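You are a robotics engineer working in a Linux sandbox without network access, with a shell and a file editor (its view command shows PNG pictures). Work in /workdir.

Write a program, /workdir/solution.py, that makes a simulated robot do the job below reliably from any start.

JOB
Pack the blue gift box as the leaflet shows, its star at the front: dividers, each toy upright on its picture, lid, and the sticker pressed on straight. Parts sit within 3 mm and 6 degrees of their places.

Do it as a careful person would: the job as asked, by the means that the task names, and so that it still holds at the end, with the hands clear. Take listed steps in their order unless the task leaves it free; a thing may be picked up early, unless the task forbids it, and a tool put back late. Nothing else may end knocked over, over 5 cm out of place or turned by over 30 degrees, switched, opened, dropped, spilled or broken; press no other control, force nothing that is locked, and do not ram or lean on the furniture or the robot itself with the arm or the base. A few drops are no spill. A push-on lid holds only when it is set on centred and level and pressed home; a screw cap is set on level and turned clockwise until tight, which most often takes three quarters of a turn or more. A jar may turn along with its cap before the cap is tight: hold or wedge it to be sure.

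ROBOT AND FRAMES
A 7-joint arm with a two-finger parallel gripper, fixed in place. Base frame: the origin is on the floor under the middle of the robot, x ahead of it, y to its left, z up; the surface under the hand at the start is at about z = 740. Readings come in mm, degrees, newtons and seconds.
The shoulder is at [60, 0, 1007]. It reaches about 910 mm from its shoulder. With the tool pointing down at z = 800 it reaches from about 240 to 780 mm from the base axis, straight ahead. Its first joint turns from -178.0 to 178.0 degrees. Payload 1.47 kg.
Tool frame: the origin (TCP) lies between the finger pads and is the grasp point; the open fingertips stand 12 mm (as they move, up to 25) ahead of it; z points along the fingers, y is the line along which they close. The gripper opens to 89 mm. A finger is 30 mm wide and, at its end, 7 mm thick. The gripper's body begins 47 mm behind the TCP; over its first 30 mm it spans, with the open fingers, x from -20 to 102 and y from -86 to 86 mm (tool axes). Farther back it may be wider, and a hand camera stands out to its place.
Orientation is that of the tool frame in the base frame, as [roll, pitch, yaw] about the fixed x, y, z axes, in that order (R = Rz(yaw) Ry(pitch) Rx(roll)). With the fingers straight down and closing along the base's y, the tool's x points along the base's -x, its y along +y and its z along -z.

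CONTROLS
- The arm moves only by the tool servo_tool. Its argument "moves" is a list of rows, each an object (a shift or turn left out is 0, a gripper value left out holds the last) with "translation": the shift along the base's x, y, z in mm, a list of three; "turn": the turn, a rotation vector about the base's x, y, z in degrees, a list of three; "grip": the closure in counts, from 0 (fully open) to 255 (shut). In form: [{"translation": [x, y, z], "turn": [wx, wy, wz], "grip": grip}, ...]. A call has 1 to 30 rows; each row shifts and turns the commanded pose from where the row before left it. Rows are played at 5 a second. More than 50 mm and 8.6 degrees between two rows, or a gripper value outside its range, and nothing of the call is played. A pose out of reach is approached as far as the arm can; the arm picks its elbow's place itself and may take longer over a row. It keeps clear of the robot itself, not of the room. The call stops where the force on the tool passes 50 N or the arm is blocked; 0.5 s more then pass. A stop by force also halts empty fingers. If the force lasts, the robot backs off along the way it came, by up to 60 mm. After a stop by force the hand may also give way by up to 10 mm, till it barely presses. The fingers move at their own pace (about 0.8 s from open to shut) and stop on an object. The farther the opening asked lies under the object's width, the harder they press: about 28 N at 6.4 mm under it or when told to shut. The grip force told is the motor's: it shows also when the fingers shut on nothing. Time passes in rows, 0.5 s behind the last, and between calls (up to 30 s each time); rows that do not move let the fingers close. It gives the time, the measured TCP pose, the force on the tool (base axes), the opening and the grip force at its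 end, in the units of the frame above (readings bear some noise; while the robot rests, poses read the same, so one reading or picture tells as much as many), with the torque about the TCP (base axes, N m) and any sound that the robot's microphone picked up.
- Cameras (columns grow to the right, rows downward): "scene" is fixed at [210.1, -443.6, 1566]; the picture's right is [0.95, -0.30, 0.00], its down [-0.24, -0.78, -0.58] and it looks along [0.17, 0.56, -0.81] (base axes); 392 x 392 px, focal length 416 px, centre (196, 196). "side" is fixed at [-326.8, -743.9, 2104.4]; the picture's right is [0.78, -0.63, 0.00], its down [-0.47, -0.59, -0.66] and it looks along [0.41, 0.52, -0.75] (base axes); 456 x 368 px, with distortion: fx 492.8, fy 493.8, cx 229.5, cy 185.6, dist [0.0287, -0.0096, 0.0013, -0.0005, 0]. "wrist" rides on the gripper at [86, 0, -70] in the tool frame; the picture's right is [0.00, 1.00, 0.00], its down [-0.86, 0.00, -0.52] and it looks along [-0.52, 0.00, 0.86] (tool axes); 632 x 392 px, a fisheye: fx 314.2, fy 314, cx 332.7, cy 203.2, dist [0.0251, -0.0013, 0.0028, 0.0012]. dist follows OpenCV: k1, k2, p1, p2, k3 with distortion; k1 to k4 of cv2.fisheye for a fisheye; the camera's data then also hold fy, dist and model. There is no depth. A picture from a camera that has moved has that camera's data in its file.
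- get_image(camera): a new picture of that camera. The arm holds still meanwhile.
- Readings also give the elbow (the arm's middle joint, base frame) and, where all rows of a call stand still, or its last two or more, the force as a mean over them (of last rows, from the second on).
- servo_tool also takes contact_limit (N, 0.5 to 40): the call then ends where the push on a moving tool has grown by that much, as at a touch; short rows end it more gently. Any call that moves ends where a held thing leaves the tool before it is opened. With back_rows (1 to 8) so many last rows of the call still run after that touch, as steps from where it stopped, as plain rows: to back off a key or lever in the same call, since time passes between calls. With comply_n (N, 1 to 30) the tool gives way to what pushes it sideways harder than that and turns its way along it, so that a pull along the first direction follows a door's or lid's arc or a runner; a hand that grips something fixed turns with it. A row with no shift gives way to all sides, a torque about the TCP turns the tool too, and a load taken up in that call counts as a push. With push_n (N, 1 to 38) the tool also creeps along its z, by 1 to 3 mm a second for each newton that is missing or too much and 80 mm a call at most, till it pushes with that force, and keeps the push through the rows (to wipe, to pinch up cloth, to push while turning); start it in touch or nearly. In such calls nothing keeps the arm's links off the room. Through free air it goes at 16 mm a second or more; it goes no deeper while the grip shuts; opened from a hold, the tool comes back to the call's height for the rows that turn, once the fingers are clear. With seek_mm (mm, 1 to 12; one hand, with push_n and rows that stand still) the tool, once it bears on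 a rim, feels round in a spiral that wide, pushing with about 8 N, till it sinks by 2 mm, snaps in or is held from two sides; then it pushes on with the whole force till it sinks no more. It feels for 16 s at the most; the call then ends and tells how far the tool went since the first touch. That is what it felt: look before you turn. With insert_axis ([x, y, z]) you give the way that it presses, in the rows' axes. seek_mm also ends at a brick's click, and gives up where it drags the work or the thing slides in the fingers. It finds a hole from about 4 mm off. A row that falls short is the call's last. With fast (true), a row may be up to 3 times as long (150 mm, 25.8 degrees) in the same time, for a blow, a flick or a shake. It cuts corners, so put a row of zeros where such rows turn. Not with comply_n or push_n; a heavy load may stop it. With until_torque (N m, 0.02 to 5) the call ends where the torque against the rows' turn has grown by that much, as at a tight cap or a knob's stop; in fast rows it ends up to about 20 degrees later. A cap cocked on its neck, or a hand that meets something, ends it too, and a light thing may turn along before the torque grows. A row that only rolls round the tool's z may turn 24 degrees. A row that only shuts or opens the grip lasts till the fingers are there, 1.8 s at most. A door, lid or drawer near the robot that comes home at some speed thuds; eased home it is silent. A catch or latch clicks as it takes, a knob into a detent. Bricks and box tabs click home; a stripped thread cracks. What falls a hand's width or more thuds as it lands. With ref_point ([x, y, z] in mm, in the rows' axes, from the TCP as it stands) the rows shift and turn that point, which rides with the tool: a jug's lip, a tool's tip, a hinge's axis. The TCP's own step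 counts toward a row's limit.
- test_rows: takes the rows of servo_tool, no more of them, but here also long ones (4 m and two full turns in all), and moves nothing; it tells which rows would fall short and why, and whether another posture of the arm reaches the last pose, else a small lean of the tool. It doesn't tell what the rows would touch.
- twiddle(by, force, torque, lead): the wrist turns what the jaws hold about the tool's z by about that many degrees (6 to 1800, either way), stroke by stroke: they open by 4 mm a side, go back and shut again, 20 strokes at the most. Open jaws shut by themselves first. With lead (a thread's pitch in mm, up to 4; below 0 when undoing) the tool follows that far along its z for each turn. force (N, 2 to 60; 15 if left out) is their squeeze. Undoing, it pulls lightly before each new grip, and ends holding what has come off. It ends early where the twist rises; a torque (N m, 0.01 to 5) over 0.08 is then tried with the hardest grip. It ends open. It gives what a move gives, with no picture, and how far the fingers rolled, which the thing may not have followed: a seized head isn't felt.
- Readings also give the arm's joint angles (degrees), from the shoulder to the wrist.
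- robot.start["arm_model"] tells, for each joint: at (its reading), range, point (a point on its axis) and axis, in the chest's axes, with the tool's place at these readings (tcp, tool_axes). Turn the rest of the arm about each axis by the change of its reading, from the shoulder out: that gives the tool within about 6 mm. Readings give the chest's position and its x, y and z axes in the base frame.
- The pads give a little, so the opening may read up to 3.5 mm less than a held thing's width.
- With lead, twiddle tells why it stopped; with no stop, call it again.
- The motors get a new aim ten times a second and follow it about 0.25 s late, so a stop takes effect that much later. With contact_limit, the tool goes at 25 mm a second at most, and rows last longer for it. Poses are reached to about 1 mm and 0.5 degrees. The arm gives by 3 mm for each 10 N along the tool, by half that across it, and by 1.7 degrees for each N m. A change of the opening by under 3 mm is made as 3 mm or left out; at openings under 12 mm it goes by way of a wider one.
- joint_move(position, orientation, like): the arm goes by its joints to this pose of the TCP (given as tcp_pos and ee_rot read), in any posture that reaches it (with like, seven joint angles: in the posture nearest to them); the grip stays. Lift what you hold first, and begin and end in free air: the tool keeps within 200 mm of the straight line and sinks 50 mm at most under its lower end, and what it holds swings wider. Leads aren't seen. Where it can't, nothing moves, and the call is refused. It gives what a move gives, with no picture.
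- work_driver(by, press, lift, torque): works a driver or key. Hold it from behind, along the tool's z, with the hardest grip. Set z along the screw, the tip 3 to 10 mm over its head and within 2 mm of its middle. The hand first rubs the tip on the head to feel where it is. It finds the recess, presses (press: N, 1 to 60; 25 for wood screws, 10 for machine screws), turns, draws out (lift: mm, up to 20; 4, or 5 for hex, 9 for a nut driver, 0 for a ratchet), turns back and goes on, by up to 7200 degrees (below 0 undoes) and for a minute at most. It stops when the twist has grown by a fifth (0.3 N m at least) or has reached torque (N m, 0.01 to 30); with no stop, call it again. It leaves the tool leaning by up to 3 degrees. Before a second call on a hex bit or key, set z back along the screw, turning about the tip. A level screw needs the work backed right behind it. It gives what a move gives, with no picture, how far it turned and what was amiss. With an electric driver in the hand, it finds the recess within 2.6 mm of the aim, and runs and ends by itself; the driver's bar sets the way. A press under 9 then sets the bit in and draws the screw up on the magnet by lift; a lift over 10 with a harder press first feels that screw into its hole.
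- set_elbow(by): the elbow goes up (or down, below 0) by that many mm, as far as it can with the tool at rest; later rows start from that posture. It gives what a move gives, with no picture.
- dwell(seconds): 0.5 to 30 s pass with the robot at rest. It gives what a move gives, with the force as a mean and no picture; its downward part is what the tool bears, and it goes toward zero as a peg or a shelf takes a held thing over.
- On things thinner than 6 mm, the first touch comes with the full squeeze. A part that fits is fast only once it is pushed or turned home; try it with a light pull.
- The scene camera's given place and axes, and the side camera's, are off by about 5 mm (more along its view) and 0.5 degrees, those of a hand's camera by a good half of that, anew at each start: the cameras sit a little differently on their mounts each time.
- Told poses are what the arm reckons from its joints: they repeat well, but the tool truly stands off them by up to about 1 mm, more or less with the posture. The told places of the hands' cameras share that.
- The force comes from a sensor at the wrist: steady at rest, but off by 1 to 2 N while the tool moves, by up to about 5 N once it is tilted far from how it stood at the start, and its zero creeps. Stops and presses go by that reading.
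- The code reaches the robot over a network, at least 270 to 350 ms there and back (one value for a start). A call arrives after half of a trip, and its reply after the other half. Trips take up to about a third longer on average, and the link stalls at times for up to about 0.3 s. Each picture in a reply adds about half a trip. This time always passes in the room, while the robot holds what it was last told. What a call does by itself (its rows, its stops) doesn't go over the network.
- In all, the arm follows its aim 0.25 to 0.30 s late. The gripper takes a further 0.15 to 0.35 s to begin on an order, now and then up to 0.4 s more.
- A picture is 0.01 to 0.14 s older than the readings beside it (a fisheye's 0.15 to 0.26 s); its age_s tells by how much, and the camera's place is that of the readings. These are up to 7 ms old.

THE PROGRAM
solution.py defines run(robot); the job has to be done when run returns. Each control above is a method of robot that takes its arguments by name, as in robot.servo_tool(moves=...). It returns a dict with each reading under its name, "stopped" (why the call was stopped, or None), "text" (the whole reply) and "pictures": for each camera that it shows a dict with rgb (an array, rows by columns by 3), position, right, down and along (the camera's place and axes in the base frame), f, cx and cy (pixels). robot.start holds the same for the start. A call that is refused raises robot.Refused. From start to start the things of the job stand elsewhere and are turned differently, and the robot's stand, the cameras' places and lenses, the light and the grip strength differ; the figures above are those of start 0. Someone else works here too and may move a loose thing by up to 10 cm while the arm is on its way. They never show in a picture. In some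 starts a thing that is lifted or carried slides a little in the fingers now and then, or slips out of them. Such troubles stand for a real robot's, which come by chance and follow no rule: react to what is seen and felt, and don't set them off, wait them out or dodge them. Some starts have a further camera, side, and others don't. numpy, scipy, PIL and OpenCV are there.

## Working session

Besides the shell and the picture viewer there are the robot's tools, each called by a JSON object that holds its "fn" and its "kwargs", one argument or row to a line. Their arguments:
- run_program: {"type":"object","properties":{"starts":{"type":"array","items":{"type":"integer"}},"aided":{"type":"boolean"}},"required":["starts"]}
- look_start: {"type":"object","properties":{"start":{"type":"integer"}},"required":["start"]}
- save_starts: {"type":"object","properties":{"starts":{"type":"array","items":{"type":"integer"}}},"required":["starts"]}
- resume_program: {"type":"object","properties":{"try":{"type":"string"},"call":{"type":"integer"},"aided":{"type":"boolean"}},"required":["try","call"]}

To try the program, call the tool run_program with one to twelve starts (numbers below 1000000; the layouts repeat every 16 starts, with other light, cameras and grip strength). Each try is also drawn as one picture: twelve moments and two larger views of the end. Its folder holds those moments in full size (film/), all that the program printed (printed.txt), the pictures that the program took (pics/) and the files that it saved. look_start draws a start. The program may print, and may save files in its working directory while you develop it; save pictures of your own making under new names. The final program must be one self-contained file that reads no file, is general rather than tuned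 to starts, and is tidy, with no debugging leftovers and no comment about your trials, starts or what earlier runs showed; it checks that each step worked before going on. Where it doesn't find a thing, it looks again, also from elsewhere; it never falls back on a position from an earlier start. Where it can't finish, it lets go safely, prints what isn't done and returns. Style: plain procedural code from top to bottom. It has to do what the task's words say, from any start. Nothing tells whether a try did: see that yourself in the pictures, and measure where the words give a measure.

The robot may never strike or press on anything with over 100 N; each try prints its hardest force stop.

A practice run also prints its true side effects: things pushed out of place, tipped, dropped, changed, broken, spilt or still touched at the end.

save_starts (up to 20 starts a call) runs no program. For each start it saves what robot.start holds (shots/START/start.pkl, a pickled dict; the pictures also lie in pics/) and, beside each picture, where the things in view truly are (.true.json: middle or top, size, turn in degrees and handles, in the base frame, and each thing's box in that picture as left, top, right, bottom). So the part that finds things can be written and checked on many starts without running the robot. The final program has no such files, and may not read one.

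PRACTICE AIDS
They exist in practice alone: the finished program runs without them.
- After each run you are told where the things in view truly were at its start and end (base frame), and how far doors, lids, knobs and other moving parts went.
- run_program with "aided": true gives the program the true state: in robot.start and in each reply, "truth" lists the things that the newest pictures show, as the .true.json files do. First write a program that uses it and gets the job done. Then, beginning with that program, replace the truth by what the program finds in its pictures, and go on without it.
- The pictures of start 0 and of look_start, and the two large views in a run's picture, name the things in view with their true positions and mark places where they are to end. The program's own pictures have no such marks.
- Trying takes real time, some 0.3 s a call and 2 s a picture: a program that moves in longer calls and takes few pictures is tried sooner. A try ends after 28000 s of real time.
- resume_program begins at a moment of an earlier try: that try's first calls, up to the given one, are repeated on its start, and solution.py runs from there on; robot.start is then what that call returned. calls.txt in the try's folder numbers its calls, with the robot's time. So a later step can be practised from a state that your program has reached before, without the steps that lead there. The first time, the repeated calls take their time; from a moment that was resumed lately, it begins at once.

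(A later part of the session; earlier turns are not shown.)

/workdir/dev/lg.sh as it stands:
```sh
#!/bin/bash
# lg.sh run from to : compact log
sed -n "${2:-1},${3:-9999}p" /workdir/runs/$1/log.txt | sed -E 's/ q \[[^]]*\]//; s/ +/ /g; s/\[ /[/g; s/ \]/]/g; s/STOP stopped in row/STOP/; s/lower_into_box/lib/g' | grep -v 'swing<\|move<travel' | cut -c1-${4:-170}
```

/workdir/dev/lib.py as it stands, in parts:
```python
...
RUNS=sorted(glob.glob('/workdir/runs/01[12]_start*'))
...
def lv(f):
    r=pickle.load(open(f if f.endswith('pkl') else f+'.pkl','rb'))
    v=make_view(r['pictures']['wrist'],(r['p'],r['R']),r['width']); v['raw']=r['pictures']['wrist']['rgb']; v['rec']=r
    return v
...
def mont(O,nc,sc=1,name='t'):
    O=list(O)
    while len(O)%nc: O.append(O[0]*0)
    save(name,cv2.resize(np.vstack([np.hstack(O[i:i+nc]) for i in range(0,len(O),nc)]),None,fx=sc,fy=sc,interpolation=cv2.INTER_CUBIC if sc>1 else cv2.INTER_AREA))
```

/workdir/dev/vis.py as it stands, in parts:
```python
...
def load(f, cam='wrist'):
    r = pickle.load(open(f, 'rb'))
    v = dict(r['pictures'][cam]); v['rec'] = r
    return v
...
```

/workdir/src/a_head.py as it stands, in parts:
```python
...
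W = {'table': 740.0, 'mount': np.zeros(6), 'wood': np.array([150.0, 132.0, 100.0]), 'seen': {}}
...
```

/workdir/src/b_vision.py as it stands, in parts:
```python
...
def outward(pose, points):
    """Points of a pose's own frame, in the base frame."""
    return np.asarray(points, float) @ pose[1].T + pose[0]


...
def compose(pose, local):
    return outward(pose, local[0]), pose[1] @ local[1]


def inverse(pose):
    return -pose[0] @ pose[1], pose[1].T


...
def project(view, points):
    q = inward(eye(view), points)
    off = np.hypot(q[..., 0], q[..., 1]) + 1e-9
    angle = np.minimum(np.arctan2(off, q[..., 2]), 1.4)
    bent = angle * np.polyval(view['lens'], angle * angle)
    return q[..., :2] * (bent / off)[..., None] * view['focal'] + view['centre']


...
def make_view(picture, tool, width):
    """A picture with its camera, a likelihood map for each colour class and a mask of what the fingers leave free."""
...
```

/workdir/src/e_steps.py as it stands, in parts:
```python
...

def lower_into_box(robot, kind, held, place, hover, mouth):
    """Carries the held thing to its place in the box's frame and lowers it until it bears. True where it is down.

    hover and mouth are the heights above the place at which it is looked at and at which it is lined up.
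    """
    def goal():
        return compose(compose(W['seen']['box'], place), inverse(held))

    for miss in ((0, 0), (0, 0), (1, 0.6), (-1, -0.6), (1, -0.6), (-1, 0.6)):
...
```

{"fn": "run_program", "kwargs": {
  "starts": [1,2,3,4],
  "aided": true
}}

```text
start 1: the program ran to its end; ended at 656 s after 408 calls; force stops 0; side effects: none; picture: runs/017_start1/film.png
truly, at the start (base frame, mm): toy gift box middle [442.0, 187.0, 771.0], turned -75.0 degrees; long divider middle [303.0, 417.0, 763.0], turned -95.0 degrees; short divider middle [269.0, 420.0, 763.0], turned -95.0 degrees; long divider middle [370.0, 411.0, 763.0], turned -95.0 degrees; short divider middle [337.0, 414.0, 763.0], turned -95.0 degrees; wooden skittle middle [379.0, -6.0, 766.0], turned 26.0 degrees; wooden tree middle [453.0, -229.0, 766.0], turned 25.0 degrees; wooden rocket middle [211.0, 285.0, 766.0], turned -143.0 degrees; wooden bell middle [296.0, 58.0, 766.0], turned -89.0 degrees; wooden lighthouse middle [284.0, 258.0, 766.0], turned 53.0 degrees; wooden toadstool middle [248.0, 174.0, 766.0], turned 85.0 degrees; wooden drum middle [302.0, -101.0, 763.0], turned -166.0 degrees; wooden cupcake middle [375.0, -146.0, 766.0], turned 30.0 degrees; wooden tower middle [519.0, 23.0, 766.0], turned -21.0 degrees; ribboned lid middle [496.0, 420.0, 762.0], turned -89.0 degrees; gift sticker middle [478.0, -115.0, 816.0], turned -75.0 degrees
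truly, at the end (base frame, mm): toy gift box middle [440.0, 190.0, 771.0], turned -76.0 degrees; long divider middle [465.0, 196.0, 762.0], turned -76.0 degrees; short divider middle [434.0, 216.0, 762.0], turned -166.0 degrees; long divider middle [417.0, 184.0, 762.0], turned -76.0 degrees; short divider middle [448.0, 163.0, 762.0], turned -166.0 degrees; wooden skittle middle [476.0, 256.0, 770.0], turned 42.0 degrees; wooden tree middle [489.0, 203.0, 770.0], turned 70.0 degrees; wooden rocket middle [503.0, 148.0, 770.0], turned 169.0 degrees; wooden bell middle [425.0, 245.0, 770.0], turned 2.0 degrees; wooden lighthouse middle [440.0, 190.0, 770.0], turned 22.0 degrees; wooden toadstool middle [452.0, 138.0, 770.0], turned 147.0 degrees; wooden drum middle [379.0, 230.0, 767.0], turned -129.0 degrees; wooden cupcake middle [393.0, 179.0, 770.0], turned 70.0 degrees; wooden tower middle [405.0, 125.0, 770.0], turned -10.0 degrees; ribboned lid middle [441.0, 190.0, 806.0], turned -76.0 degrees; gift sticker middle [478.0, -115.0, 816.0], turned -75.0 degrees
press 1.2069978165932298
cpu 39 pics 77

start 2: the program ran to its end; ended at 714 s after 428 calls; force stops 0; side effects: none; picture: runs/017_start2/film.png
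truly, at the start (base frame, mm): toy gift box middle [251.0, 545.0, 771.0], turned -51.0 degrees; long divider middle [14.0, 604.0, 763.0], turned -48.0 degrees; short divider middle [-11.0, 582.0, 763.0], turned -48.0 degrees; long divider middle [65.0, 650.0, 763.0], turned -48.0 degrees; short divider middle [39.0, 627.0, 763.0], turned -48.0 degrees; wooden skittle middle [481.0, 356.0, 766.0], turned 91.0 degrees; wooden tree middle [306.0, 380.0, 766.0], turned -129.0 degrees; wooden rocket middle [424.0, 163.0, 766.0], turned -35.0 degrees; wooden bell middle [421.0, 558.0, 766.0], turned -173.0 degrees; wooden lighthouse middle [311.0, 671.0, 766.0], turned -41.0 degrees; wooden toadstool middle [479.0, 261.0, 766.0], turned 160.0 degrees; wooden drum middle [376.0, 477.0, 763.0], turned -106.0 degrees; wooden cupcake middle [340.0, 301.0, 766.0], turned 135.0 degrees; wooden tower middle [510.0, 153.0, 766.0], turned 159.0 degrees; ribboned lid middle [153.0, 749.0, 762.0], turned -48.0 degrees; gift sticker middle [517.0, 441.0, 816.0], turned -75.0 degrees
truly, at the end (base frame, mm): toy gift box middle [247.0, 550.0, 771.0], turned -52.0 degrees; long divider middle [227.0, 535.0, 762.0], turned -52.0 degrees; short divider middle [263.0, 528.0, 762.0], turned -142.0 degrees; long divider middle [266.0, 565.0, 762.0], turned -52.0 degrees; short divider middle [230.0, 571.0, 762.0], turned -142.0 degrees; wooden skittle middle [256.0, 619.0, 770.0], turned 134.0 degrees; wooden tree middle [286.0, 581.0, 770.0], turned -149.0 degrees; wooden rocket middle [318.0, 538.0, 770.0], turned -22.0 degrees; wooden bell middle [212.0, 595.0, 770.0], turned 33.0 degrees; wooden lighthouse middle [247.0, 551.0, 770.0], turned 78.0 degrees; wooden toadstool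 middle [280.0, 507.0, 770.0], turned -104.0 degrees; wooden drum middle [175.0, 562.0, 767.0], turned 175.0 degrees; wooden cupcake middle [209.0, 520.0, 770.0], turned 139.0 degrees; wooden tower middle [242.0, 477.0, 770.0], turned 178.0 degrees; ribboned lid middle [247.0, 550.0, 806.0], turned -52.0 degrees; gift sticker middle [517.0, 441.0, 816.0], turned -75.0 degrees
! 335 move<lift<take stopped in row 4: the held thing left the tool; the commanded pose is now the me
press -0.2753311134567866
cpu 38 pics 81

start 3: the program ran to its end; ended at 363 s after 211 calls; force stops 0; side effects: none; picture: runs/017_start3/film.png
truly, at the start (base frame, mm): toy gift box middle [274.0, 552.0, 771.0], turned -44.0 degrees; long divider middle [35.0, 600.0, 763.0], turned -54.0 degrees; short divider middle [8.0, 580.0, 763.0], turned -54.0 degrees; long divider middle [90.0, 640.0, 763.0], turned -54.0 degrees; short divider middle [63.0, 620.0, 763.0], turned -54.0 degrees; wooden skittle middle [88.0, 474.0, 766.0], turned -151.0 degrees; wooden tree middle [351.0, 375.0, 766.0], turned -34.0 degrees; wooden rocket middle [452.0, 528.0, 766.0], turned -142.0 degrees; wooden bell middle [353.0, 205.0, 766.0], turned -49.0 degrees; wooden lighthouse middle [502.0, 358.0, 766.0], turned -20.0 degrees; wooden toadstool middle [255.0, 393.0, 766.0], turned 73.0 degrees; wooden drum middle [288.0, 307.0, 763.0], turned 162.0 degrees; wooden cupcake middle [136.0, 429.0, 766.0], turned -145.0 degrees; wooden tower middle [451.0, 428.0, 766.0], turned -115.0 degrees; ribboned lid middle [136.0, 779.0, 762.0], turned -45.0 degrees; gift sticker middle [562.0, 447.0, 816.0], turned -44.0 degrees
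truly, at the end (base frame, mm): toy gift box middle [275.0, 554.0, 771.0], turned -43.0 degrees; long divider middle [292.0, 572.0, 762.0], turned -43.0 degrees; short divider middle [24.0, 586.0, 756.0], turned -51.0 degrees; long divider middle [259.0, 536.0, 762.0], turned -43.0 degrees; short divider middle [295.0, 535.0, 762.0], turned -133.0 degrees; wooden skittle middle [88.0, 474.0, 766.0], turned -151.0 degrees; wooden tree middle [351.0, 375.0, 766.0], turned -34.0 degrees; wooden rocket middle [452.0, 528.0, 766.0], turned -142.0 degrees; wooden bell middle [353.0, 205.0, 766.0], turned -49.0 degrees; wooden lighthouse middle [502.0, 358.0, 766.0], turned -20.0 degrees; wooden toadstool middle [255.0, 393.0, 766.0], turned 73.0 degrees; wooden drum middle [288.0, 307.0, 763.0], turned 162.0 degrees; wooden cupcake middle [136.0, 429.0, 766.0], turned -145.0 degrees; wooden tower middle [451.0, 428.0, 766.0], turned -115.0 degrees; ribboned lid middle [136.0, 779.0, 762.0], turned -45.0 degrees; gift sticker middle [562.0, 447.0, 816.0], turned -44.0 degrees
! 65 move<lift<take stopped in row 4: the held thing left the tool; the commanded pose is now the me
! 134 move<lift<travel stopped in row 2: the held thing left the tool; the commanded pose is now the me heard: thud
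TROUBLE the short divider was not found
cpu 48 pics 52

start 4: the program ran to its end; ended at 593 s after 375 calls; force stops 0; side effects: none; picture: runs/017_start4/film.png
truly, at the start (base frame, mm): toy gift box middle [227.0, 522.0, 771.0], turned -51.0 degrees; long divider middle [-33.0, 567.0, 763.0], turned -40.0 degrees; short divider middle [-55.0, 541.0, 763.0], turned -40.0 degrees; long divider middle [11.0, 619.0, 763.0], turned -40.0 degrees; short divider middle [-11.0, 593.0, 763.0], turned -40.0 degrees; wooden skittle middle [398.0, 259.0, 766.0], turned 41.0 degrees; wooden tree middle [201.0, 360.0, 766.0], turned 143.0 degrees; wooden rocket middle [337.0, 158.0, 766.0], turned -87.0 degrees; wooden bell middle [121.0, 334.0, 766.0], turned -147.0 degrees; wooden lighthouse middle [333.0, 437.0, 766.0], turned -168.0 degrees; wooden toadstool middle [560.0, 287.0, 766.0], turned -120.0 degrees; wooden drum middle [97.0, 414.0, 763.0], turned 8.0 degrees; wooden cupcake middle [402.0, 525.0, 766.0], turned -117.0 degrees; wooden tower middle [209.0, 270.0, 766.0], turned 5.0 degrees; ribboned lid middle [106.0, 723.0, 762.0], turned -127.0 degrees; gift sticker middle [482.0, 404.0, 816.0], turned -51.0 degrees
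truly, at the end (base frame, mm): toy gift box middle [222.0, 525.0, 771.0], turned -53.0 degrees; long divider middle [241.0, 540.0, 762.0], turned -53.0 degrees; short divider middle [205.0, 547.0, 762.0], turned -143.0 degrees; long divider middle [202.0, 510.0, 762.0], turned -53.0 degrees; short divider middle [238.0, 503.0, 762.0], turned -143.0 degrees; wooden skittle middle [228.0, 601.0, 770.0], turned 39.0 degrees; wooden tree middle [262.0, 555.0, 770.0], turned 111.0 degrees; wooden rocket middle [294.0, 511.0, 770.0], turned -80.0 degrees; wooden bell middle [187.0, 571.0, 770.0], turned -100.0 degrees; wooden lighthouse middle [222.0, 526.0, 770.0], turned 170.0 degrees; wooden toadstool middle [254.0, 483.0, 770.0], turned 37.0 degrees; wooden drum middle [150.0, 539.0, 767.0], turned -41.0 degrees; wooden cupcake middle [183.0, 497.0, 770.0], turned -33.0 degrees; wooden tower middle [216.0, 452.0, 770.0], turned -20.0 degrees; ribboned lid middle [222.0, 525.0, 806.0], turned -53.0 degrees; gift sticker middle [482.0, 404.0, 816.0], turned -51.0 degrees
press 1.1796820679932125
cpu 35 pics 69
```

```bash
cd /workdir; for s in 1 2 3 4; do echo == $s; grep -h HELD runs/017_start$s/log.txt | sed -E 's/look<(look_from<)?//; s/<(pack_toy|fit_divider|close_lid)//; s/ +/ /g; s/wooden //; s/lower_into_box/lib/; s/HELD //; s/divider/d/' | awk '{ if ($3=="take") printf "\n"; $1=""; printf "%s |", $0}' | cut -c1-260; echo; done
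```

```text
== 1

 p013 take long d [-0.1 0.3 29.1] tilt 1 w 2.9 | p014 lib long d [ 0.1 0.2 29.2] tilt 0 w 2.9 |
 p017 take long d [ 0.4 0.5 29.3] tilt 1 w 2.9 | p018 lib long d [-0.4 -0.6 28.9] tilt 0 w 2.9 | p019 lib long d [ 0.5 -0.2 29.5] tilt 1 w 2.9 |
 p021 take short d [-0.3 0.3 30. ] tilt 0 w 2.9 | p022 lib short d [-0.2 -0.3 30.1] tilt 0 w 2.9 |
 p025 take short d [-0.2 0.1 29.7] tilt 0 w 2.9 | p026 lib short d [-0.6 0.4 29.6] tilt 0 w 2.9 |
 p028 take rocket [ 1.2 -0.1 34.9] tilt 0 w 21.6 | p029 lib rocket [ 1.9 0.3 34.6] tilt 0 w 21.6 |
 p032 take tree [ 1.1 0.1 34.3] tilt 0 w 18.7 | p033 lib tree [ 1.2 0.1 35.3] tilt 0 w 18.7 |
 p036 take skittle [ 1.5 -0.3 35.2] tilt 0 w 17.7 | p037 lib skittle [ 1.5 -0.4 35.8] tilt 0 w 17.7 |
 p040 take toadstool [ 3.2 0.4 35.5] tilt 0 w 31.7 | p041 lib toadstool [ 3.8 -0.2 35.5] tilt 0 w 31.7 |
 p048 take lighthouse [ 1.7 0.4 34.9] tilt 0 w 19.5 | p049 lib lighthouse [ 1.3 -0.4 36.4] tilt 0 w 19.5 |
 p052 take bell [ 4.6 -0.1 35.9] tilt 0 w 12.7 | p053 lib bell [ 4.3 -0.3 36.1] tilt 0 w 12.7 |
 p056 take tower [ 1.9 0.1 36.9] tilt 0 w 27.3 | p057 lib tower [ 1.8 -0.5 37.4] tilt 0 w 27.3 |
 p060 take cupcake [ 2.1 0.1 35.9] tilt 0 w 22.1 | p061 lib cupcake [ 1.7 -0.5 35.2] tilt 0 w 22.1 |
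 p064 take drum [ 3.9 0.3 41.4] tilt 0 w 32.0 | p065 lib drum [ 3.3 -0.2 40.8] tilt 0 w 32.0 | p066 lib drum [ 4.3 -0.3 41.1] tilt 0 w 32.0 | p067 lib drum [ 4.2 0.4 41.5] tilt 0 w 32.0 |
 p074 take ribboned lid [ 0.1 0.1 28. ] tilt 0 w 19.2 | p075 lib ribboned lid [ 0.3 0.6 29.3] tilt 0 w 19.2 |

== 2

 p013 take long d [-1.1 0.1 30.3] tilt 1 w 2.7 | p014 lib long d [-2.4 0.1 33.2] tilt 0 w 2.7 | p015 lib long d [-1.1 1.1 32.2] tilt 1 w 2.7 |
 p018 take long d [-1.3 -0.4 29.9] tilt 0 w 2.7 | p019 lib long d [-1.8 0.1 30.3] tilt 0 w 2.7 | p020 lib long d [-0.8 -0.2 29.6] tilt 0 w 2.7 |
 p022 take short d [-1.3 -0.1 29.5] tilt 0 w 2.7 | p023 lib short d [-0.9 -0.8 30.3] tilt 0 w 2.7 |
 p026 take short d [-1. -0.1 29.7] tilt 0 w 2.7 | p027 lib short d [-1.3 0.2 30.5] tilt 0 w 2.7 |
 p029 take rocket [ 0. 0.6 35.4] tilt 0 w 21.8 | p030 lib rocket [-1.7 -0. 38.9] tilt 0 w 21.8 |
 p033 take tree [-0.8 -0. 35.3] tilt 0 w 18.7 | p034 lib tree [-0.7 -0.2 36.4] tilt 0 w 18.7 |
 p037 take skittle [ 0.6 -0.1 35.3] tilt 1 w 17.6 | p038 lib skittle [ 0.6 1.2 35.1] tilt 6 w 17.6 |
 p041 take toadstool [ 0.6 -0.3 36.5] tilt 0 w 31.6 | p042 lib toadstool [-0. -0. 36.] tilt 0 w 31.6 |
 p048 take lighthouse [ 2.1 -0.1 35. ] tilt 0 w 19.1 | p049 lib lighthouse [ 2.8 -0.6 34.9] tilt 0 w 19.1 |
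 p052 take bell [ 0.8 0.1 35.9] tilt 0 w 12.9 | p053 lib bell [ 1.9 -0.1 35.4] tilt 1 w 12.9 |
 p056 take tower [-0.9 -0.1 37.6] tilt 0 w 27.3 | p057 lib tower [-1. 0.1 38.5] tilt 0 w 27.3 |
 p064 take cupcake [ 0.7 -0.5 36.3] tilt 0 w 21.4 | p065 locate cupcake [ 0.1 9.9 114.5] tilt 0 w 36.7 | p066 locate cupcake [ -0.2 0.2 114.1] tilt 0 w 36.7 |
 p067 take cupcake [ 0.3 0.1 36.1] tilt 0 w 21.4 | p068 lib cupcake [-0. -0.1 36.1] tilt 1 w 21.4 |
 p071 take drum [-0.1 0.3 42.3] tilt 0 w 31.6 | p072 lib drum [ 0.3 -0.4 41.9] tilt 0 w 31.6 | p073 lib drum [ 0.2 -0.4 41.1] tilt 0 w 31.6 | p074 lib drum [-0.5 -0.3 42.1] tilt 0 w 31.6 |
 p078 take ribboned lid [-0.7 0.5 28.6] tilt 0 w 19.1 | p079 lib ribboned lid [-1. -0.1 29.6] tilt 0 w 18.7 |

== 3

 p013 take long d [-2.6 0.4 28.8] tilt 1 w 2.8 | p014 lib long d [-3.3 -0.3 28.4] tilt 0 w 2.8 |
 p017 take long d [-2.8 0.1 28.3] tilt 1 w 2.8 | p018 locate short d [-23.4 -33.2 116. ] tilt 0 w 20.0 | p019 locate long d [-19.7 1.5 116.8] tilt 0 w 20.0 |
 p020 take long d [-2.1 0.3 29.3] tilt 1 w 2.8 | p021 lib long d [-1.9 -0.6 29.2] tilt 0 w 2.8 |
 p023 take short d [-2.4 -0. 28.1] tilt 0 w 2.8 | p024 lib short d [-2.1 1.3 28.7] tilt 0 w 2.8 | p025 lib short d [-1.3 1.2 28.8] tilt 0 w 2.8 |
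 p028 take short d [-2. 0.6 28.6] tilt 0 w 2.8 | p029 lib short d [-37. 19.3 169.7] tilt 90 w 0.0 |

== 4

 p013 take long d [-0.9 -1.5 29.2] tilt 0 w 2.9 | p014 lib long d [-0.8 -1. 29.8] tilt 0 w 2.9 | p015 lib long d [-1. -0.7 28.9] tilt 0 w 2.9 |
 p018 take long d [-0.8 -0.6 28.7] tilt 0 w 2.9 | p019 lib long d [-0.6 0. 28.6] tilt 0 w 2.9 | p020 lib long d [-0.2 -0.6 27.9] tilt 0 w 2.9 |
 p022 take short d [-2.1 -0.7 29. ] tilt 0 w 2.9 | p023 lib short d [-2.9 0.3 28.6] tilt 0 w 2.9 |
 p026 take short d [-1.2 -0.3 28.7] tilt 0 w 2.9 | p027 lib short d [-2.7 0.3 29. ] tilt 0 w 2.9 |
 p029 take rocket [ 0.4 -0.8 35.1] tilt 0 w 21.7 | p030 lib rocket [-0.1 0.1 35.1] tilt 0 w 21.7 |
 p033 take tree [-0.2 -0.6 34.2] tilt 0 w 18.8 | p034 lib tree [-0.6 -0.8 35. ] tilt 0 w 18.8 |
 p037 take skittle [ 0.7 -0.5 34.7] tilt 0 w 17.3 | p038 lib skittle [ 0.4 0. 35.2] tilt 1 w 17.3 |
 p041 take toadstool [-0.5 -0.3 35.8] tilt 0 w 31.5 | p042 lib toadstool [ 0.8 -0.8 35.2] tilt 0 w 31.5 |
 p045 take lighthouse [ 0.2 -0.4 33.6] tilt 0 w 19.6 | p046 lib lighthouse [-0.3 -0.4 33.6] tilt 0 w 19.6 |
 p049 take bell [ 1. -0.5 36. ] tilt 0 w 12.7 | p050 lib bell [ 0.7 -0.7 35.5] tilt 0 w 12.7 |
 p053 take tower [-0.7 0. 37.3] tilt 0 w 27.6 | p054 lib tower [-0.7 0.1 37.5] tilt 0 w 27.6 |
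 p057 take cupcake [ 1. 0.7 35.4] tilt 1 w 22.0 | p058 lib cupcake [ 0.8 -0.5 34.5] tilt 1 w 22.0 |
 p061 take drum [-0.1 -0.3 41.8] tilt 0 w 31.5 | p062 lib drum [-0.2 0.2 41.7] tilt 0 w 31.5 |
 p066 take ribboned lid [-1. -0.5 28.4] tilt 0 w 18.8 | p067 lib ribboned lid [-1. -0.6 28.8] tilt 0 w 18.8 |
```

```bash
cd /workdir; dev/lg.sh 017_start3 | grep -A14 '#6[2] '; echo; grep -A12 '#13[0] ' runs/017_start3/log.txt | cut -c1-170; echo;  dev/lg.sh 017_start2 | grep -A16 '#33[2] '
```

```text
 #62 115s move<take<fit_divider [90.7, 637.5, 791.2] F [0.2, -0.1, 0.1] w 20.0
 #63 116s grip<take<fit_divider [90.7, 637.4, 791.3] F [0.3, -0.1, 0.1] w 2.8
#64 p017 look<take<fit_divider HELD long divider [-2.8 0.1 28.3] tilt 1 w 2.8
 #65 119s move<lift<take [90.9, 637.9, 820.9] F [0.0, -0.4, -0.2] w 0.0 STOP
 #66 120s move<lift<take [90.9, 638.3, 866.5] F [0.2, -0.1, -0.1] w 0.0
 #67 122s grip<take<fit_divider [90.8, 638.3, 866.3] F [0.0, -0.1, -0.1] w 20.0
 #68 123s move<take<fit_divider [91.6, 637.6, 866.4] F [0.0, -0.1, -0.1] w 20.0
 seek long divider [([33.0, 603.0], 0.76), ([90.0, 639.0], 0.69)]
 #69 128s grip<locate<fit_divider [91.5, 637.6, 866.3] F [0.0, -0.1, -0.1] w 20.0
#71 p018 look<look_from<locate HELD short divider [-23.4 -33.2 116.] tilt 0 w 20.0
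 refit long divider None d None q 0.00 TRUE [90.0, 639.0, 763.0] -54.0 tilt 0
 #72 131s grip<locate<fit_divider [35.7, 598.2, 881.2] F [0.3, -0.2, -0.1] w 20.0
#74 p019 look<look_from<locate HELD long divider [-19.7 1.5 116.8] tilt 0 w 20.0
 refit long divider [88. 639.7 780.4] [0. 0. 126.2] d [1.7 1.2 0.] q 1.00 TRUE [90.0, 639.0, 763.0] -54.0 tilt 0
 #75 134s move<take<fit_divider [91.3, 636.5, 819.7] F [0.1, -0.1, 0.0] w 20.0

 #130 224s grip<take<fit_divider [7.8, 575.6, 791.4] F [0.1, -0.2, 0.1] w 2.8 q [81, 29, 13, 112, 0, 29, -34]
#131 p028 look<take<fit_divider HELD short divider [-2.   0.6 28.6] tilt 0 w 2.8
 #132 226s move<lift<take [7.6, 576.1, 821.9] F [0.3, 0.0, -0.1] w 2.8 q [82, 25, 12, 112, 2, 33, -35]
 #133 227s move<lift<take [7.6, 575.4, 866.8] F [0.1, -0.2, 0.3] w 2.8 q [81, 21, 13, 110, 2, 39, -35]
 #134 229s move<lift<travel [7.5, 575.3, 929.6] F [0.3, -0.2, 0.0] w 0.0 q [80, 15, 14, 106, 3, 47, -35] STOP stopped in row heard: thud
#135 p029 look<look_from<lower_into_box HELD short divider [-37.   19.3 169.7] tilt 90 w 0.0
 #136 231s grip<let_go<put_back [7.5, 575.3, 929.5] F [0.3, -0.2, 0.1] w 10.0 q [80, 15, 14, 106, 3, 47, -35]
 #137 232s move<lift<let_go [7.5, 575.2, 957.5] F [0.6, 0.0, 0.3] w 10.0 q [79, 14, 14, 104, 3, 51, -34]
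 #138 234s move<lift<let_go [7.2, 574.7, 1007.4] F [0.1, 0.4, 0.0] w 10.0 q [79, 12, 15, 98, 3, 59, -34]
 #139 236s grip<locate<find_box_again [7.3, 574.8, 1007.1] F [0.1, 0.1, 0.2] w 88.8 q [79, 12, 15, 98, 3, 59, -34]
 #140 238s swing<travel<look_from [291.4, 599.2, 929.1] F [-0.1, -0.2, 0.0] w 88.8 q [68, 37, 0, 71, 0, 72, 0]
 #141 239s move<travel<look_from [290.8, 599.3, 919.8] F [0.3, -0.1, 0.5] w 88.8 q [68, 36, 0, 74, 0, 69, 0]
#142 p030 look<look_from<locate 

 #332 564s move<take<pack_toy [402.5, 300.8, 802.2] F [-0.1, -0.6, -0.1] w 36.7
 #333 566s grip<take<pack_toy [402.8, 300.3, 802.3] F [0.4, -0.3, 0.2] w 21.4
#334 p064 look<take<pack_toy HELD wooden cupcake [0.7 -0.5 36.3] tilt 0 w 21.4
 #335 568s move<lift<take [403.0, 300.9, 832.8] F [-0.3, 0.0, -0.3] w 0.0 STOP
 #336 570s move<lift<take [403.2, 301.0, 878.3] F [0.2, -0.1, -0.1] w 0.0
 #337 572s grip<take<pack_toy [403.2, 301.1, 878.0] F [0.2, -0.1, -0.1] w 36.7
 #338 573s move<take<pack_toy [403.2, 300.6, 877.1] F [0.1, -0.1, -0.1] w 36.7
 #339 574s grip<locate<pack_toy [403.2, 300.7, 877.2] F [0.2, 0.1, -0.2] w 36.7
#341 p065 look<look_from<locate HELD wooden cupcake [0.1 9.9 114.5] tilt 0 w 36.7
 refit cupcake [409.8 292.8 765.3] [0. 0. 0.8] d [6.7 -8.3 0.] q 0.79 TRUE [410.0, 293.0, 766.0] 141.0 tilt 0
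#343 p066 look<look_from<locate HELD wooden cupcake [-0.2 0.2 114.1] tilt 0 w 36.7
 refit cupcake [410. 292.8 765.3] [0. 0. 0.3] d [0.2 -0. 0.] q 0.79 TRUE [410.0, 293.0, 766.0] 141.0 tilt 0
 #344 579s move<take<pack_toy [409.6, 293.3, 829.4] F [-0.1, -0.3, -0.3] w 36.7
 #345 581s move<take<pack_toy [410.0, 292.8, 802.0] F [-0.1, -0.4, 0.1] w 36.7
 #346 583s grip<take<pack_toy [409.8, 292.8, 802.1] F [-0.1, -0.4, 0.2] w 21.4
#347 p067 look<take<pack_toy HELD wooden cupcake [0.3 0.1 36.1] tilt 0 w 21.4
 #348 585s move<lift<take [409.8, 292.3, 831.9] F [-0.2, -0.7, -0.6] w 21.4
```

```bash
cd /workdir; cat > dev/judge.py <<'E'
import sys,re,glob,json,pickle,numpy as np
np.set_printoptions(precision=1,suppress=True,linewidth=200)
CELL=dict(zip('rocket tree skittle toadstool lighthouse bell tower cupcake drum'.split(),[(x,y) for y in (49.5,0,-49.5) for x in (55.5,0,-55.5)]))
for d in sorted(sum([glob.glob(f'/workdir/runs/{a}*') for a in sys.argv[1:]],[])):
    print(d, [f.split('/')[-1] for f in glob.glob(d+'/*') if not f.endswith('.pkl')]); break
E
python3 dev/judge.py 017; tail -5 runs/017_start1/printed.txt; ls runs/017_start1/film | head -30; for s in 1 2 3 4; do grep study_box\ \\[ runs/017_start$s/log.txt | cut -c1-90; done; dev/lg.sh 017_start1 | grep 'refit [a-z]* \[' | grep -v box
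```

```text
/workdir/runs/017_start1 ['log.txt', 'film', 'calls.txt', 'solution.py', 'printed.txt', 'pics', 'film.png']
press 1.2069978165932298
cpu 39 pics 77
00_0s.png
01_25s.png
02_74s.png
03_97s.png
04_124s.png
05_153s.png
06_214s.png
07_266s.png
08_331s.png
09_416s.png
10_571s.png
11_656s.png
    study_box [ 1.7 -0.8  4.7  0.   0.3 -0.7] [440.6 186.1 739.7] [  0.    0.  -74.8] {'ro
    study_box [-2.6  1.5 -4.3 -0.3 -0.2 -0.4] [250.8 545.4 740.3] [  0.    0.  -50.8] {'ro
    study_box [ 0.1 -0.7  6.  -0.4  0.2 -0.1] [272.  553.1 739.4] [  0.    0.  -43.8] {'ro
    study_box [ 3.5 -4.  -2.5  0.2  0.1 -0. ] [226.6 522.2 739.5] [  0.    0.  -51.5] {'ro
 refit rocket [209.3 284.2 764.7] [0. 0. -2.] d [-1.7 0.5 0.] q 0.73 TRUE [211.0, 285.0, 766.0] -143.0 tilt 0
 refit tree [451.8 -228.2 764.7] [0. 0. 0.] d [-1. 2. 0.] q 0.98 TRUE [453.0, -229.0, 766.0] 25.0 tilt 0
 refit skittle [377.3 -5.6 764.7] [0. 0. -1.8] d [1. 1.2 0.] q 0.89 TRUE [379.0, -6.0, 766.0] 26.0 tilt 0
 refit toadstool [245.9 172.7 764.7] [0. 0. -0.8] d [1.2 2.5 0.] q 0.88 TRUE [248.0, 174.0, 766.0] 85.0 tilt 0
 refit lighthouse [282.3 257. 764.7] [0. 0. -1.8] d [0.3 -1. 0.] q 0.55 TRUE [284.0, 258.0, 766.0] 53.0 tilt 0
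 refit lighthouse [352.7 315. 764.7] [0. 0. 1.] d [-0.3 -1.7 0.] q 0.56 TRUE [354.0, 316.0, 766.0] 55.0 tilt 0
 refit bell [292.9 58. 764.7] [0. 0. -0.8] d [2.3 1.3 0.] q 0.91 TRUE [296.0, 58.0, 766.0] -89.0 tilt 0
 refit tower [517.3 23.2 764.7] [0. 0. 1.3] d [-1.5 1.2 0.] q 0.88 TRUE [519.0, 23.0, 766.0] -21.0 tilt 0
 refit cupcake [372.7 -145.3 764.7] [0. 0. 2.] d [1. 0.2 0.] q 0.79 TRUE [375.0, -146.0, 766.0] 30.0 tilt 0
 refit drum [300.3 -100.5 764.7] [0. 0. 1.8] d [2.5 1. 0.] q 0.65 TRUE [302.0, -101.0, 763.0] -166.0 tilt 0
 refit lid [494.2 419.7 739.6] [0. 0. 91.2] d [0.2 0.2 0.] q 0.98 TRUE [496.0, 420.0, 762.0] -89.0 tilt 0
 refit lid [438.6 189.3 842.6] [-0.3 -0.1 -75.] d [-0.1 -0.9 -0.3] q 0.92 TRUE [440.0, 190.0, 865.0] -76.0 tilt 0
```

```bash
cd /workdir; for s in 1 2 3 4; do echo == $s; dev/lg.sh 017_start$s | grep 'STOP\|held_pose\|refit box' | sed -E 's/move<(lift<)?//; s/held_pose (long|short) divider/HP/; s/\[-?180\.[0-9]* ([0-9.-]*) -?1[78][0-9.]*\]//g; s/refit box.* d (\[[^]]*\]).*/B\1/; s/#[0-9]* [0-9]*s //; s/ F .* w / w/; s/ STOP//' | tr '\n' ' ' | sed 's/HP/\nHP/g' | cut -c1-1500; echo; done
```

```text
== 1
 
HP [3.1 -0. 11.7]  -> [2.7 -1.7 11.6]   B[0.3 -0.2 0.]  lib [468.2, 187.2, 790.6] w2.9  
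HP [3.1 -0. 11.8]  -> [3.1 -2.3 11.8]   B[-0.6 1.1 0.]  lib [421.5, 175.9, 846.4] w2.9  
HP [3.1 -2.3 11.8]  -> [3.5 -2.1 11.9]   B[-0.6 0.1 0.]  lib [421.3, 175.1, 791.1] w2.9  
HP [2.8 0. 12.6]  -> [2. -1.1 12.4]   B[-0.2 0.5 0.]  lib [445.4, 159.4, 791.3] w2.9  
HP [3. -0. 12.3]  -> [2. -0.5 12.1]   B[0.7 0.9 0.]  lib [431.5, 212.5, 791.1] w2.9  B[0.1 -0.5 0.]  lib [505.8, 147.6, 805.7] w21.6  B[-0.2 0.8 0.]  lib [490.9, 202.0, 805.5] w18.7  B[0.3 0.6 0.]  lib [475.9, 255.2, 806.2] w17.7  B[-0.2 -1.9 0.]  lib [456.3, 137.0, 805.7] w31.7  B[-0.5 -0.1 0.]  lib [441.0, 187.1, 805.9] w19.5  B[0.8 0.3 0.]  lib [425.6, 243.1, 805.9] w12.7  B[-1.3 -0.7 0.]  lib [408.3, 121.3, 807.9] w27.3  B[0.1 1. 0.]  lib [395.1, 174.8, 805.9] w22.1  B[0.4 0.4 0.]  lib [382.4, 228.6, 818.7] w32.0  B[-0.2 0.6 0.]  lib [382.8, 229.1, 819.0] w32.0  B[-0.1 -0.2 0.]  lib [381.4, 226.9, 808.7] w32.0  B[-2.2 -2.9 0.]  held_pose lid [-0.2 0. 51.4]  -> [-0.1 -0.9 51.7] [179.7 0.3 179.6]  lib [440.3, 189.4, 845.6] w19.2  press<close_lid [439.2, 189.5, 848.3] w0.0 

== 2
 
HP [2.7 -0. 12.4]  -> [2.2 -0.5 12.3]   B[0.1 -0.1 0.]  lib [273.9, 558.1, 849.7] w2.7  
HP [2.2 -0.5 12.3]  -> [2.8 0.1 12.5]   B[-1.6 0.5 0.]  lib [272.6, 558.5, 794.6] w2.7  
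HP [2.7 0. 12.1]  -> [2.9 -0.4 12.1]   B[-0.3 -0. 0.]  lib [234.5, 528.2, 846.4] w2.7  
HP [2.9 -0.4 12.1]  -> [3.4 -0.3 12.2]   B[-1.2 0.2 0.]  lib [233.8, 528.3, 791.7] w2.7  
HP [3.2 0. 11.8]  -> [3.7 -0.9 11.9]   B[0. 0.9 0.]  lib [263.6, 523.7, 791.2] w2.7  
HP [3. -0. 11.9]  -> [2.6 -0.6 11.8]   B[0.3 0.1 0.]  lib [229.0, 566.2, 791.3] w2.7  B[-0.4 0.3 0.]  lib [322.8, 538.7, 806.3] w21.8  B[0.2 0. 0.]  B[0.1 0.4 0.]  lib [254.4, 624.1, 807.1] w17.6  B[-0.8 -1.1 0.]  lib [285.3, 506.3, 806.5] w31.6  B[0.3 0.8 0.]  lib [252.5, 551.3, 806.2] w19.1  B[0.2 -0.1 0.]  lib [215.1, 591.7, 805.6] w12.9  B[-0.7 0.3 0.]  lib [248.0, 476.3, 808.8] w27.3  take [403.0, 300.9, 832.8] w0.0  B[0.2 0.5 0.]  lib [213.3, 518.2, 806.2] w21.4  B[-0. 0.3 0.]  lib [176.8, 560.5, 819.1] w31.6  B[0.1 -0.6 0.]  lib [177.1, 560.6, 818.5] w31.6  B[-0.1 0.4 0.]  lib [176.5, 559.7, 809.5] w31.6  B[-3. -3.1 0.]  held_pose lid [-6.8 0. 52.6]  -> [-6.3 -0.1 52.2] [179.8 15.4 179.9]  lib [250.8, 543.6, 834.6] w18.7 

== 3
 
HP [2.6 -0. 12.2]  -> [2.4 -0.9 12.1]   B[0. 0.1 0.]  lib [293.6, 568.4, 790.7] w2.8  take [90.9, 637.9, 820.9] w0.0  
HP [2.6 0. 12.5]  -> [2.7 -1.3 12.5]   B[0.4 0.6 0.]  lib [260.9, 533.4, 790.7] w2.8  
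HP [2.9 -0. 11.5]  -> [1.5 -0.5 11.2]   B[-0.9 1.3 0.]  lib [291.3, 533.7, 845.2] w2.8  
HP [1.5 -0.5 11.2]  -> [2.2 -1.1 11.3]   B[0.3 1.1 0.]  lib [291.4, 532.6, 790.0] w2.8  travel [7.5, 575.3, 929.6] w0.0 heard: thud  B[-0.5 -0.5 0.] 

== 4
 
HP [3. -0. 12.2]  -> [2.9 0.1 12.1]   B[-0.4 0.2 0.]  lib [249.2, 534.5, 845.7] w2.9  
HP [2.9 0.1 12.1]  -> [3. 0.4 12.2]   B[-0.6 0.4 0.]  lib [249.0, 534.8, 791.0] w2.9  
HP [3.2 0. 11.6]  -> [3.4 0.1 11.6]   B[-0.4 -0.4 0.]  lib [209.7, 503.8, 847.1] w2.9  
HP [3.4 0.1 11.6]  -> [3.6 0. 11.7]   B[-0.3 -0.4 0.]  lib [209.8, 503.8, 790.5] w2.9  
HP [2.8 -0. 12.1]  -> [1.9 0.4 11.9]   B[0.5 0.4 0.]  lib [238.9, 499.1, 790.8] w2.9  
HP [2.4 0. 11.5]  -> [2.1 0.5 11.5]   B[-0.4 -0.1 0.]  lib [204.5, 544.1, 790.2] w2.9  B[-1.5 0.1 0.]  lib [297.4, 511.4, 806.0] w21.7  B[-0.1 -0.2 0.]  lib [264.3, 555.1, 805.1] w18.8  B[0.2 0.1 0.]  lib [229.7, 600.0, 805.7] w17.3  B[-0.3 0.4 0.]  lib [258.9, 482.3, 805.8] w31.5  B[0.2 -0. 0.]  lib [225.0, 525.0, 804.3] w19.6  B[0.1 -0.5 0.]  lib [190.5, 569.6, 806.2] w12.7  B[0.2 0.8 0.]  lib [220.6, 451.4, 807.8] w27.6  B[1.1 -0.4 0.]  lib [186.7, 493.4, 805.4] w22.0  B[-0.2 -0.1 0.]  lib [152.6, 537.4, 808.6] w31.5  B[-3.4 -2.1 0.]  held_pose lid [-2.3 0. 51.8]  -> [-2.1 0.1 52.2]   lib [223.8, 523.0, 835.6] w18.8  press<close_lid [222.1, 526.0, 848.1] w0.0 
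```

```bash
cd /workdir; dev/lg.sh 017_start2 | grep -B3 -A12 'p072'; cd dev; cat > t5.py <<'E'
from lib import *
O=[]
for n in ('p013','p014','p017','p018','p021','p022','p025','p026'):
    f='../runs/017_start1/'+n; W.update(pickle.load(open(f+'.pkl','rb'))['W']); v=lv(f)
    a=cv2.resize(v['raw'][20:392,310:356],None,fx=4,fy=2.4,interpolation=cv2.INTER_CUBIC)
    for x in range(-60,85,8):
        for y in (-1.5,1.5):
            p=project(v,outward(v['tool'],[3+x*np.cos(.21),y,11.8+x*np.sin(.21)])); cv2.circle(a,tuple(((p-[310,20]+.5)*[4,2.4]).astype(int)),1,(255,0,0),-1)
    O.append(a)
mont(O,8)
E
python3 t5.py
```

```text
 #371 621s move<lift<take [375.8, 476.6, 834.7] F [-0.3, -0.7, -0.4] w 31.6
 #372 622s move<lift<take [375.7, 476.4, 879.7] F [0.3, -0.4, -0.4] w 31.6
 #373 624s move<lift<travel [375.1, 476.9, 930.4] F [0.0, -0.5, -0.7] w 31.6
#376 p072 look<look_from<lib HELD wooden drum [0.3 -0.4 41.9] tilt 0 w 31.6
 refit box [250.8 549.9 740.3] [0. 0. -50.2] d [-0. 0.3 0.] q 0.91 TRUE [250.0, 549.0, 771.0] -51.0 tilt 0
 #377 630s move<lib<pack_toy [176.8, 560.6, 861.0] F [-0.3, -0.3, -0.1] w 31.6
 #378 631s move<lib<pack_toy [176.9, 560.7, 852.1] F [0.0, -0.7, -0.1] w 31.6
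 #379 634s move<lift<lib [176.8, 560.5, 819.1] F [0.6, -0.7, 0.1] w 31.6 STOP
 #380 636s move<lift<lib [177.0, 560.7, 860.4] F [0.0, -0.3, -0.4] w 31.6
#382 p073 look<look_from<lib HELD wooden drum [0.2 -0.4 41.1] tilt 0 w 31.6
 refit box [250.4 549.4 740.3] [0. 0. -50.3] d [0.1 -0.6 0.] q 0.91 TRUE [250.0, 549.0, 771.0] -51.0 tilt 0
 #383 639s move<lib<pack_toy [176.9, 560.6, 860.5] F [-0.1, -0.6, -0.2] w 31.6
 #384 641s move<lib<pack_toy [177.0, 560.7, 852.2] F [0.1, -0.8, -0.2] w 31.6
 #385 644s move<lift<lib [177.1, 560.6, 818.5] F [0.2, -1.0, 2.3] w 31.6
 #386 646s move<lift<lib [177.1, 560.6, 818.5] F [0.5, -0.1, 1.2] w 31.6 STOP
 #387 648s move<lift<lib [176.7, 559.9, 860.2] F [0.2, -0.4, -0.1] w 31.6
```

View /workdir/v/t.png

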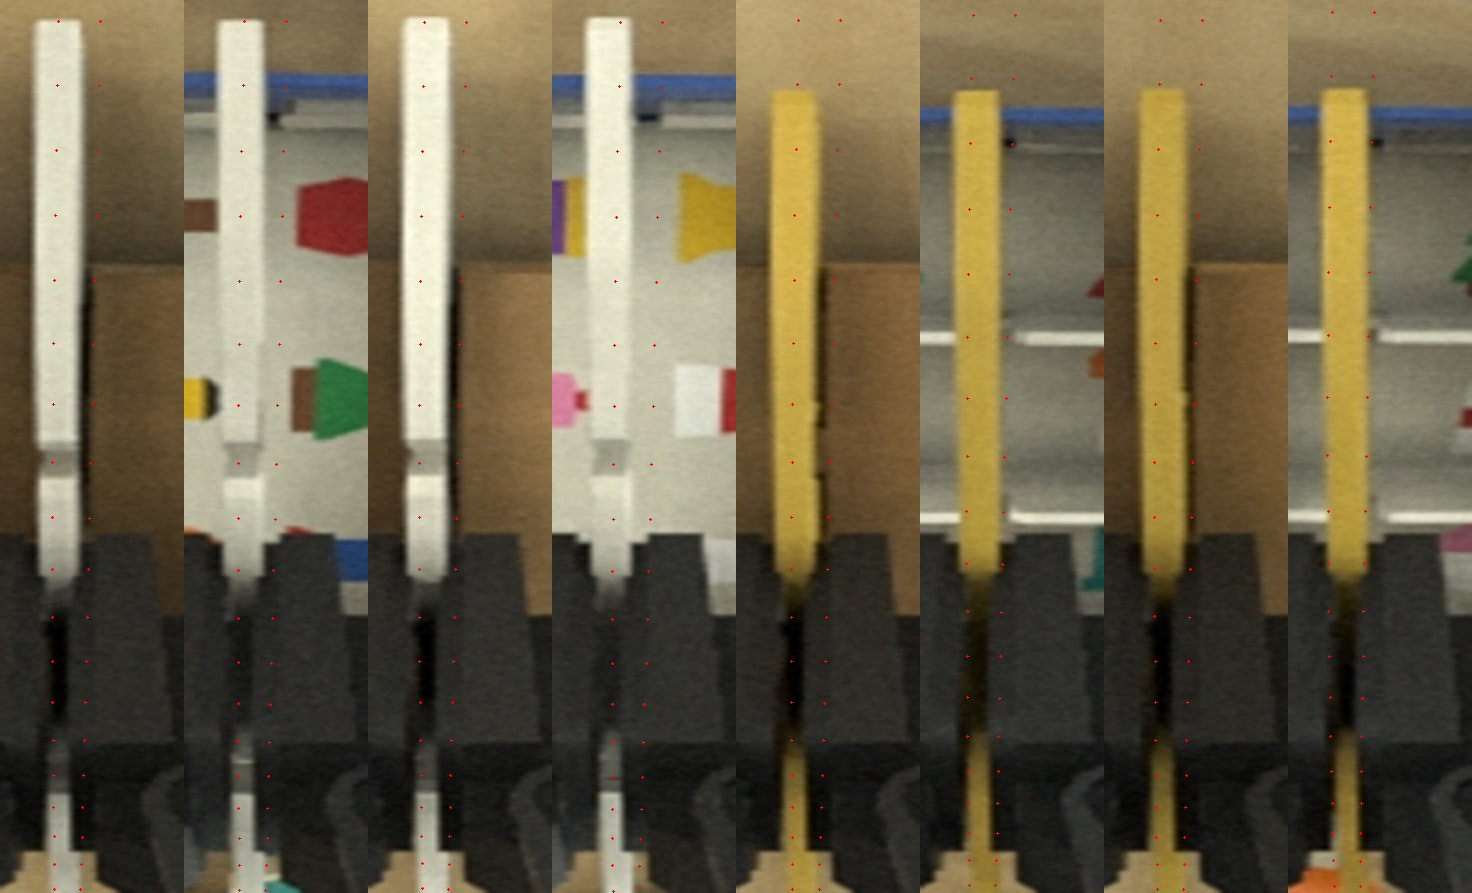

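```bash
cd /workdir/dev; cat > t5.py <<'E'
from lib import *
np.set_printoptions(precision=3)
for n in ('p013','p014','p017','p018','p021','p022'):
    r=pickle.load(open('../runs/017_start1/'+n+'.pkl','rb')); pic=r['pictures']['wrist']
    if n=='p013': print(list(r), r['text'][:400], {k:v for k,v in pic.items() if k!='rgb'})
    v=make_view(pic,(r['p'],r['R']),r['width']); l=compose(inverse(v['tool']),v['camera']); print(l[0],Rotation.from_matrix(l[1]).as_euler('xyz',degrees=True), r.get('tcp_pos'), r['p'])
for s in (2,3,4):
    r=pickle.load(open(f'../runs/017_start{s}/p013.pkl','rb')); pic=r['pictures']['wrist']
    v=make_view(pic,(r['p'],r['R']),r['width']); l=compose(inverse(v['tool']),v['camera']); print(l[0],Rotation.from_matrix(l[1]).as_euler('xyz',degrees=True))
E
python3 t5.py
```

```text
['stopped', 'text', 'taken', 'truth', 'pictures', 'p', 'R', 'width', 'W', 'call'] taken {'position': array([306.3, 480.4, 878.4]), 'right': array([ 0.997, -0.084, -0.   ]), 'down': array([-0.08 , -0.942,  0.327]), 'along': array([-0.028, -0.326, -0.945]), 'f': 314.2, 'cx': 332.7, 'cy': 203.2, 'fy': 314.0, 'dist': array([ 0.025, -0.001,  0.003,  0.001]), 'model': 'fisheye', 'age_s': 0.218}
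[ 86.261  -0.503 -70.383] [-31.191  -0.1    90.041] None [301.1 411.  791.5]
[ 86.214  -0.577 -70.186] [-31.149  -0.128  90.052] None [466.5 187.  882.5]
[ 86.338  -0.377 -70.471] [-31.183  -0.078  90.096] None [367.8 404.5 791.6]
[ 86.237  -1.174 -70.123] [-31.138  -0.106  90.064] None [418.1 174.8 882.4]
[ 86.191  -0.865 -70.214] [-31.219  -0.052  90.022] None [333.3 408.1 792.4]
[ 85.643  -0.227 -70.535] [-31.292  -0.027  89.961] None [443.3 160.  882.5]
[ 86.698   0.406 -70.235] [-31.173   0.017  90.057]
[ 86.651  -0.532 -70.151] [-31.127   0.066  90.038]
[ 86.705  -0.476 -70.435] [-31.067   0.021  89.945]
```

```bash
cd /workdir/dev; cat > t5.py <<'E'
from lib import *
np.set_printoptions(precision=3)
for d in RUNS:
    r=pickle.load(open(d+'/start.pkl','rb')); pic=r['pictures']['wrist']
    tool=np.array(r['tcp_pos']),Rotation.from_euler('xyz',r['ee_rot'],True).as_matrix()
    v=make_view(pic,tool,r['width']); l=compose(inverse(v['tool']),v['camera']); print(l[0],Rotation.from_matrix(l[1]).as_euler('xyz',degrees=True), r['tcp_pos'], r['ee_rot'])
np.set_printoptions(precision=6); print(pic['right'],pic['position'],pic['dist'])
for s in (1,2,3,4):
    L=[]
    for f in sorted(glob.glob(f'../runs/017_start{s}/p0*.pkl'))[:50]:
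        r=pickle.load(open(f,'rb')); pic=r['pictures']['wrist']
        axes=Rotation.from_matrix(np.array([pic['right'], pic['down'], pic['along']]).T).as_matrix()
        l=compose(inverse((r['p'],r['R'])),(pic['position'],axes)); L.append(np.r_[l[0],Rotation.from_matrix(l[1]).as_euler('xyz',degrees=True)])
    L=np.array(L); print(L.mean(0).round(2),L.std(0).round(2))
E
python3 t5.py
```

```text
[ 86.3    -0.272 -70.2  ] [-31.118   0.028  90.064] [452.1, 96.7, 1075.1] [-179.9, 0.0, -179.9]
[ 85.4   0.2 -70.4] [-31.139  -0.062  89.949] [29.3, 458.4, 1095.2] [-180.0, 0.0, 180.0]
[ 87.      0.352 -70.3  ] [-31.123  -0.042  90.023] [230.5, 274.4, 1031.3] [180.0, 0.0, -179.9]
[ 86.3  -0.8 -70.1] [-31.203   0.059  90.014] [442.3, -135.7, 1026.3] [-180.0, 0.0, -180.0]
[ 86.      0.023 -70.3  ] [-31.18    0.046  89.914] [388.9, 133.4, 1019.4] [179.9, 0.0, 180.0]
[ 85.823  -0.25  -70.35 ] [-31.135   0.089  90.055] [295.0, 356.1, 1058.4] [-180.0, -0.1, 179.9]
[ 85.9   0.2 -70.5] [-31.198  -0.037  89.992] [423.2, 187.0, 1094.4] [-180.0, 0.0, 180.0]
[ 86.8  -0.2 -70.4] [-31.177   0.063  89.946] [414.0, 22.2, 1090.8] [-180.0, 0.0, -180.0]
[ 86.1   0.3 -70.2] [-31.102   0.03   90.106] [453.1, 95.8, 994.5] [180.0, 0.0, -180.0]
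[0.0018 1.     0.0005] [ 367.    96.1 1064.7] [ 0.0251 -0.0013  0.0028  0.0012]
[ 85.95  -0.28 -70.37 -31.17  -0.04  90.03] [0.42 0.45 0.33 0.12 0.08 0.04]
[ 86.5    0.06 -70.12 -31.16   0.    90.02] [0.45 0.45 0.51 0.05 0.05 0.05]
[ 86.4   -0.25 -70.14 -31.14   0.02  89.99] [0.54 0.45 0.45 0.09 0.08 0.08]
[ 86.21  -0.31 -70.27 -31.12   0.    89.95] [0.39 0.37 0.41 0.05 0.05 0.06]
```

```bash
cd /workdir; cat > solution.py <<'E'
import numpy as np
from scipy.spatial.transform import Rotation as Ro
np.set_printoptions(precision=2, suppress=True, linewidth=200)
M=Ro.from_euler('xyz',[-31.15,0,90],True).as_matrix()
def cam(robot):
    p=robot.get_image(camera='wrist')['pictures']['wrist']; A=Ro.from_matrix(np.array([p['right'],p['down'],p['along']]).T).as_matrix()@M.T
    return p['position']-A@[86.25,-0.15,-70.25], Ro.from_matrix(A).as_euler('xyz',degrees=True)
def run(robot):
    p0=np.array([450.,100,930]); r=robot.joint_move(position=list(p0),orientation=[180,0,180])
    print('jm',r['tcp_pos']-p0,r['ee_rot'],cam(robot)[0]-p0)
    def seq(name,f,n=16,**k):
        o=[]
        for i in range(n):
            r=robot.servo_tool(moves=f(i),**k); c=cam(robot); o.append(np.r_[np.array(r['tcp_pos'])-p0, c[0]-p0,c[1][1]])
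        print(name); print(np.array(o).T.round(1))
    seq('tiny',lambda i:[{'translation':[0.3,0,0]}],10)
    seq('updown',lambda i:[{'translation':[0,0,8*(-1)**i]}],10)
    for p0 in ([450.,300,930],[300.,500,930],[400.,-100,930]):
        p0=np.array(p0); r=robot.joint_move(position=list(p0),orientation=[180,0,180])
        print('jm',r['tcp_pos']-p0,r['ee_rot'],cam(robot)[0]-p0)
        seq('updown',lambda i:[{'translation':[0,0,-8*(-1)**i]}],4)
E
```

```text
(no output)
```

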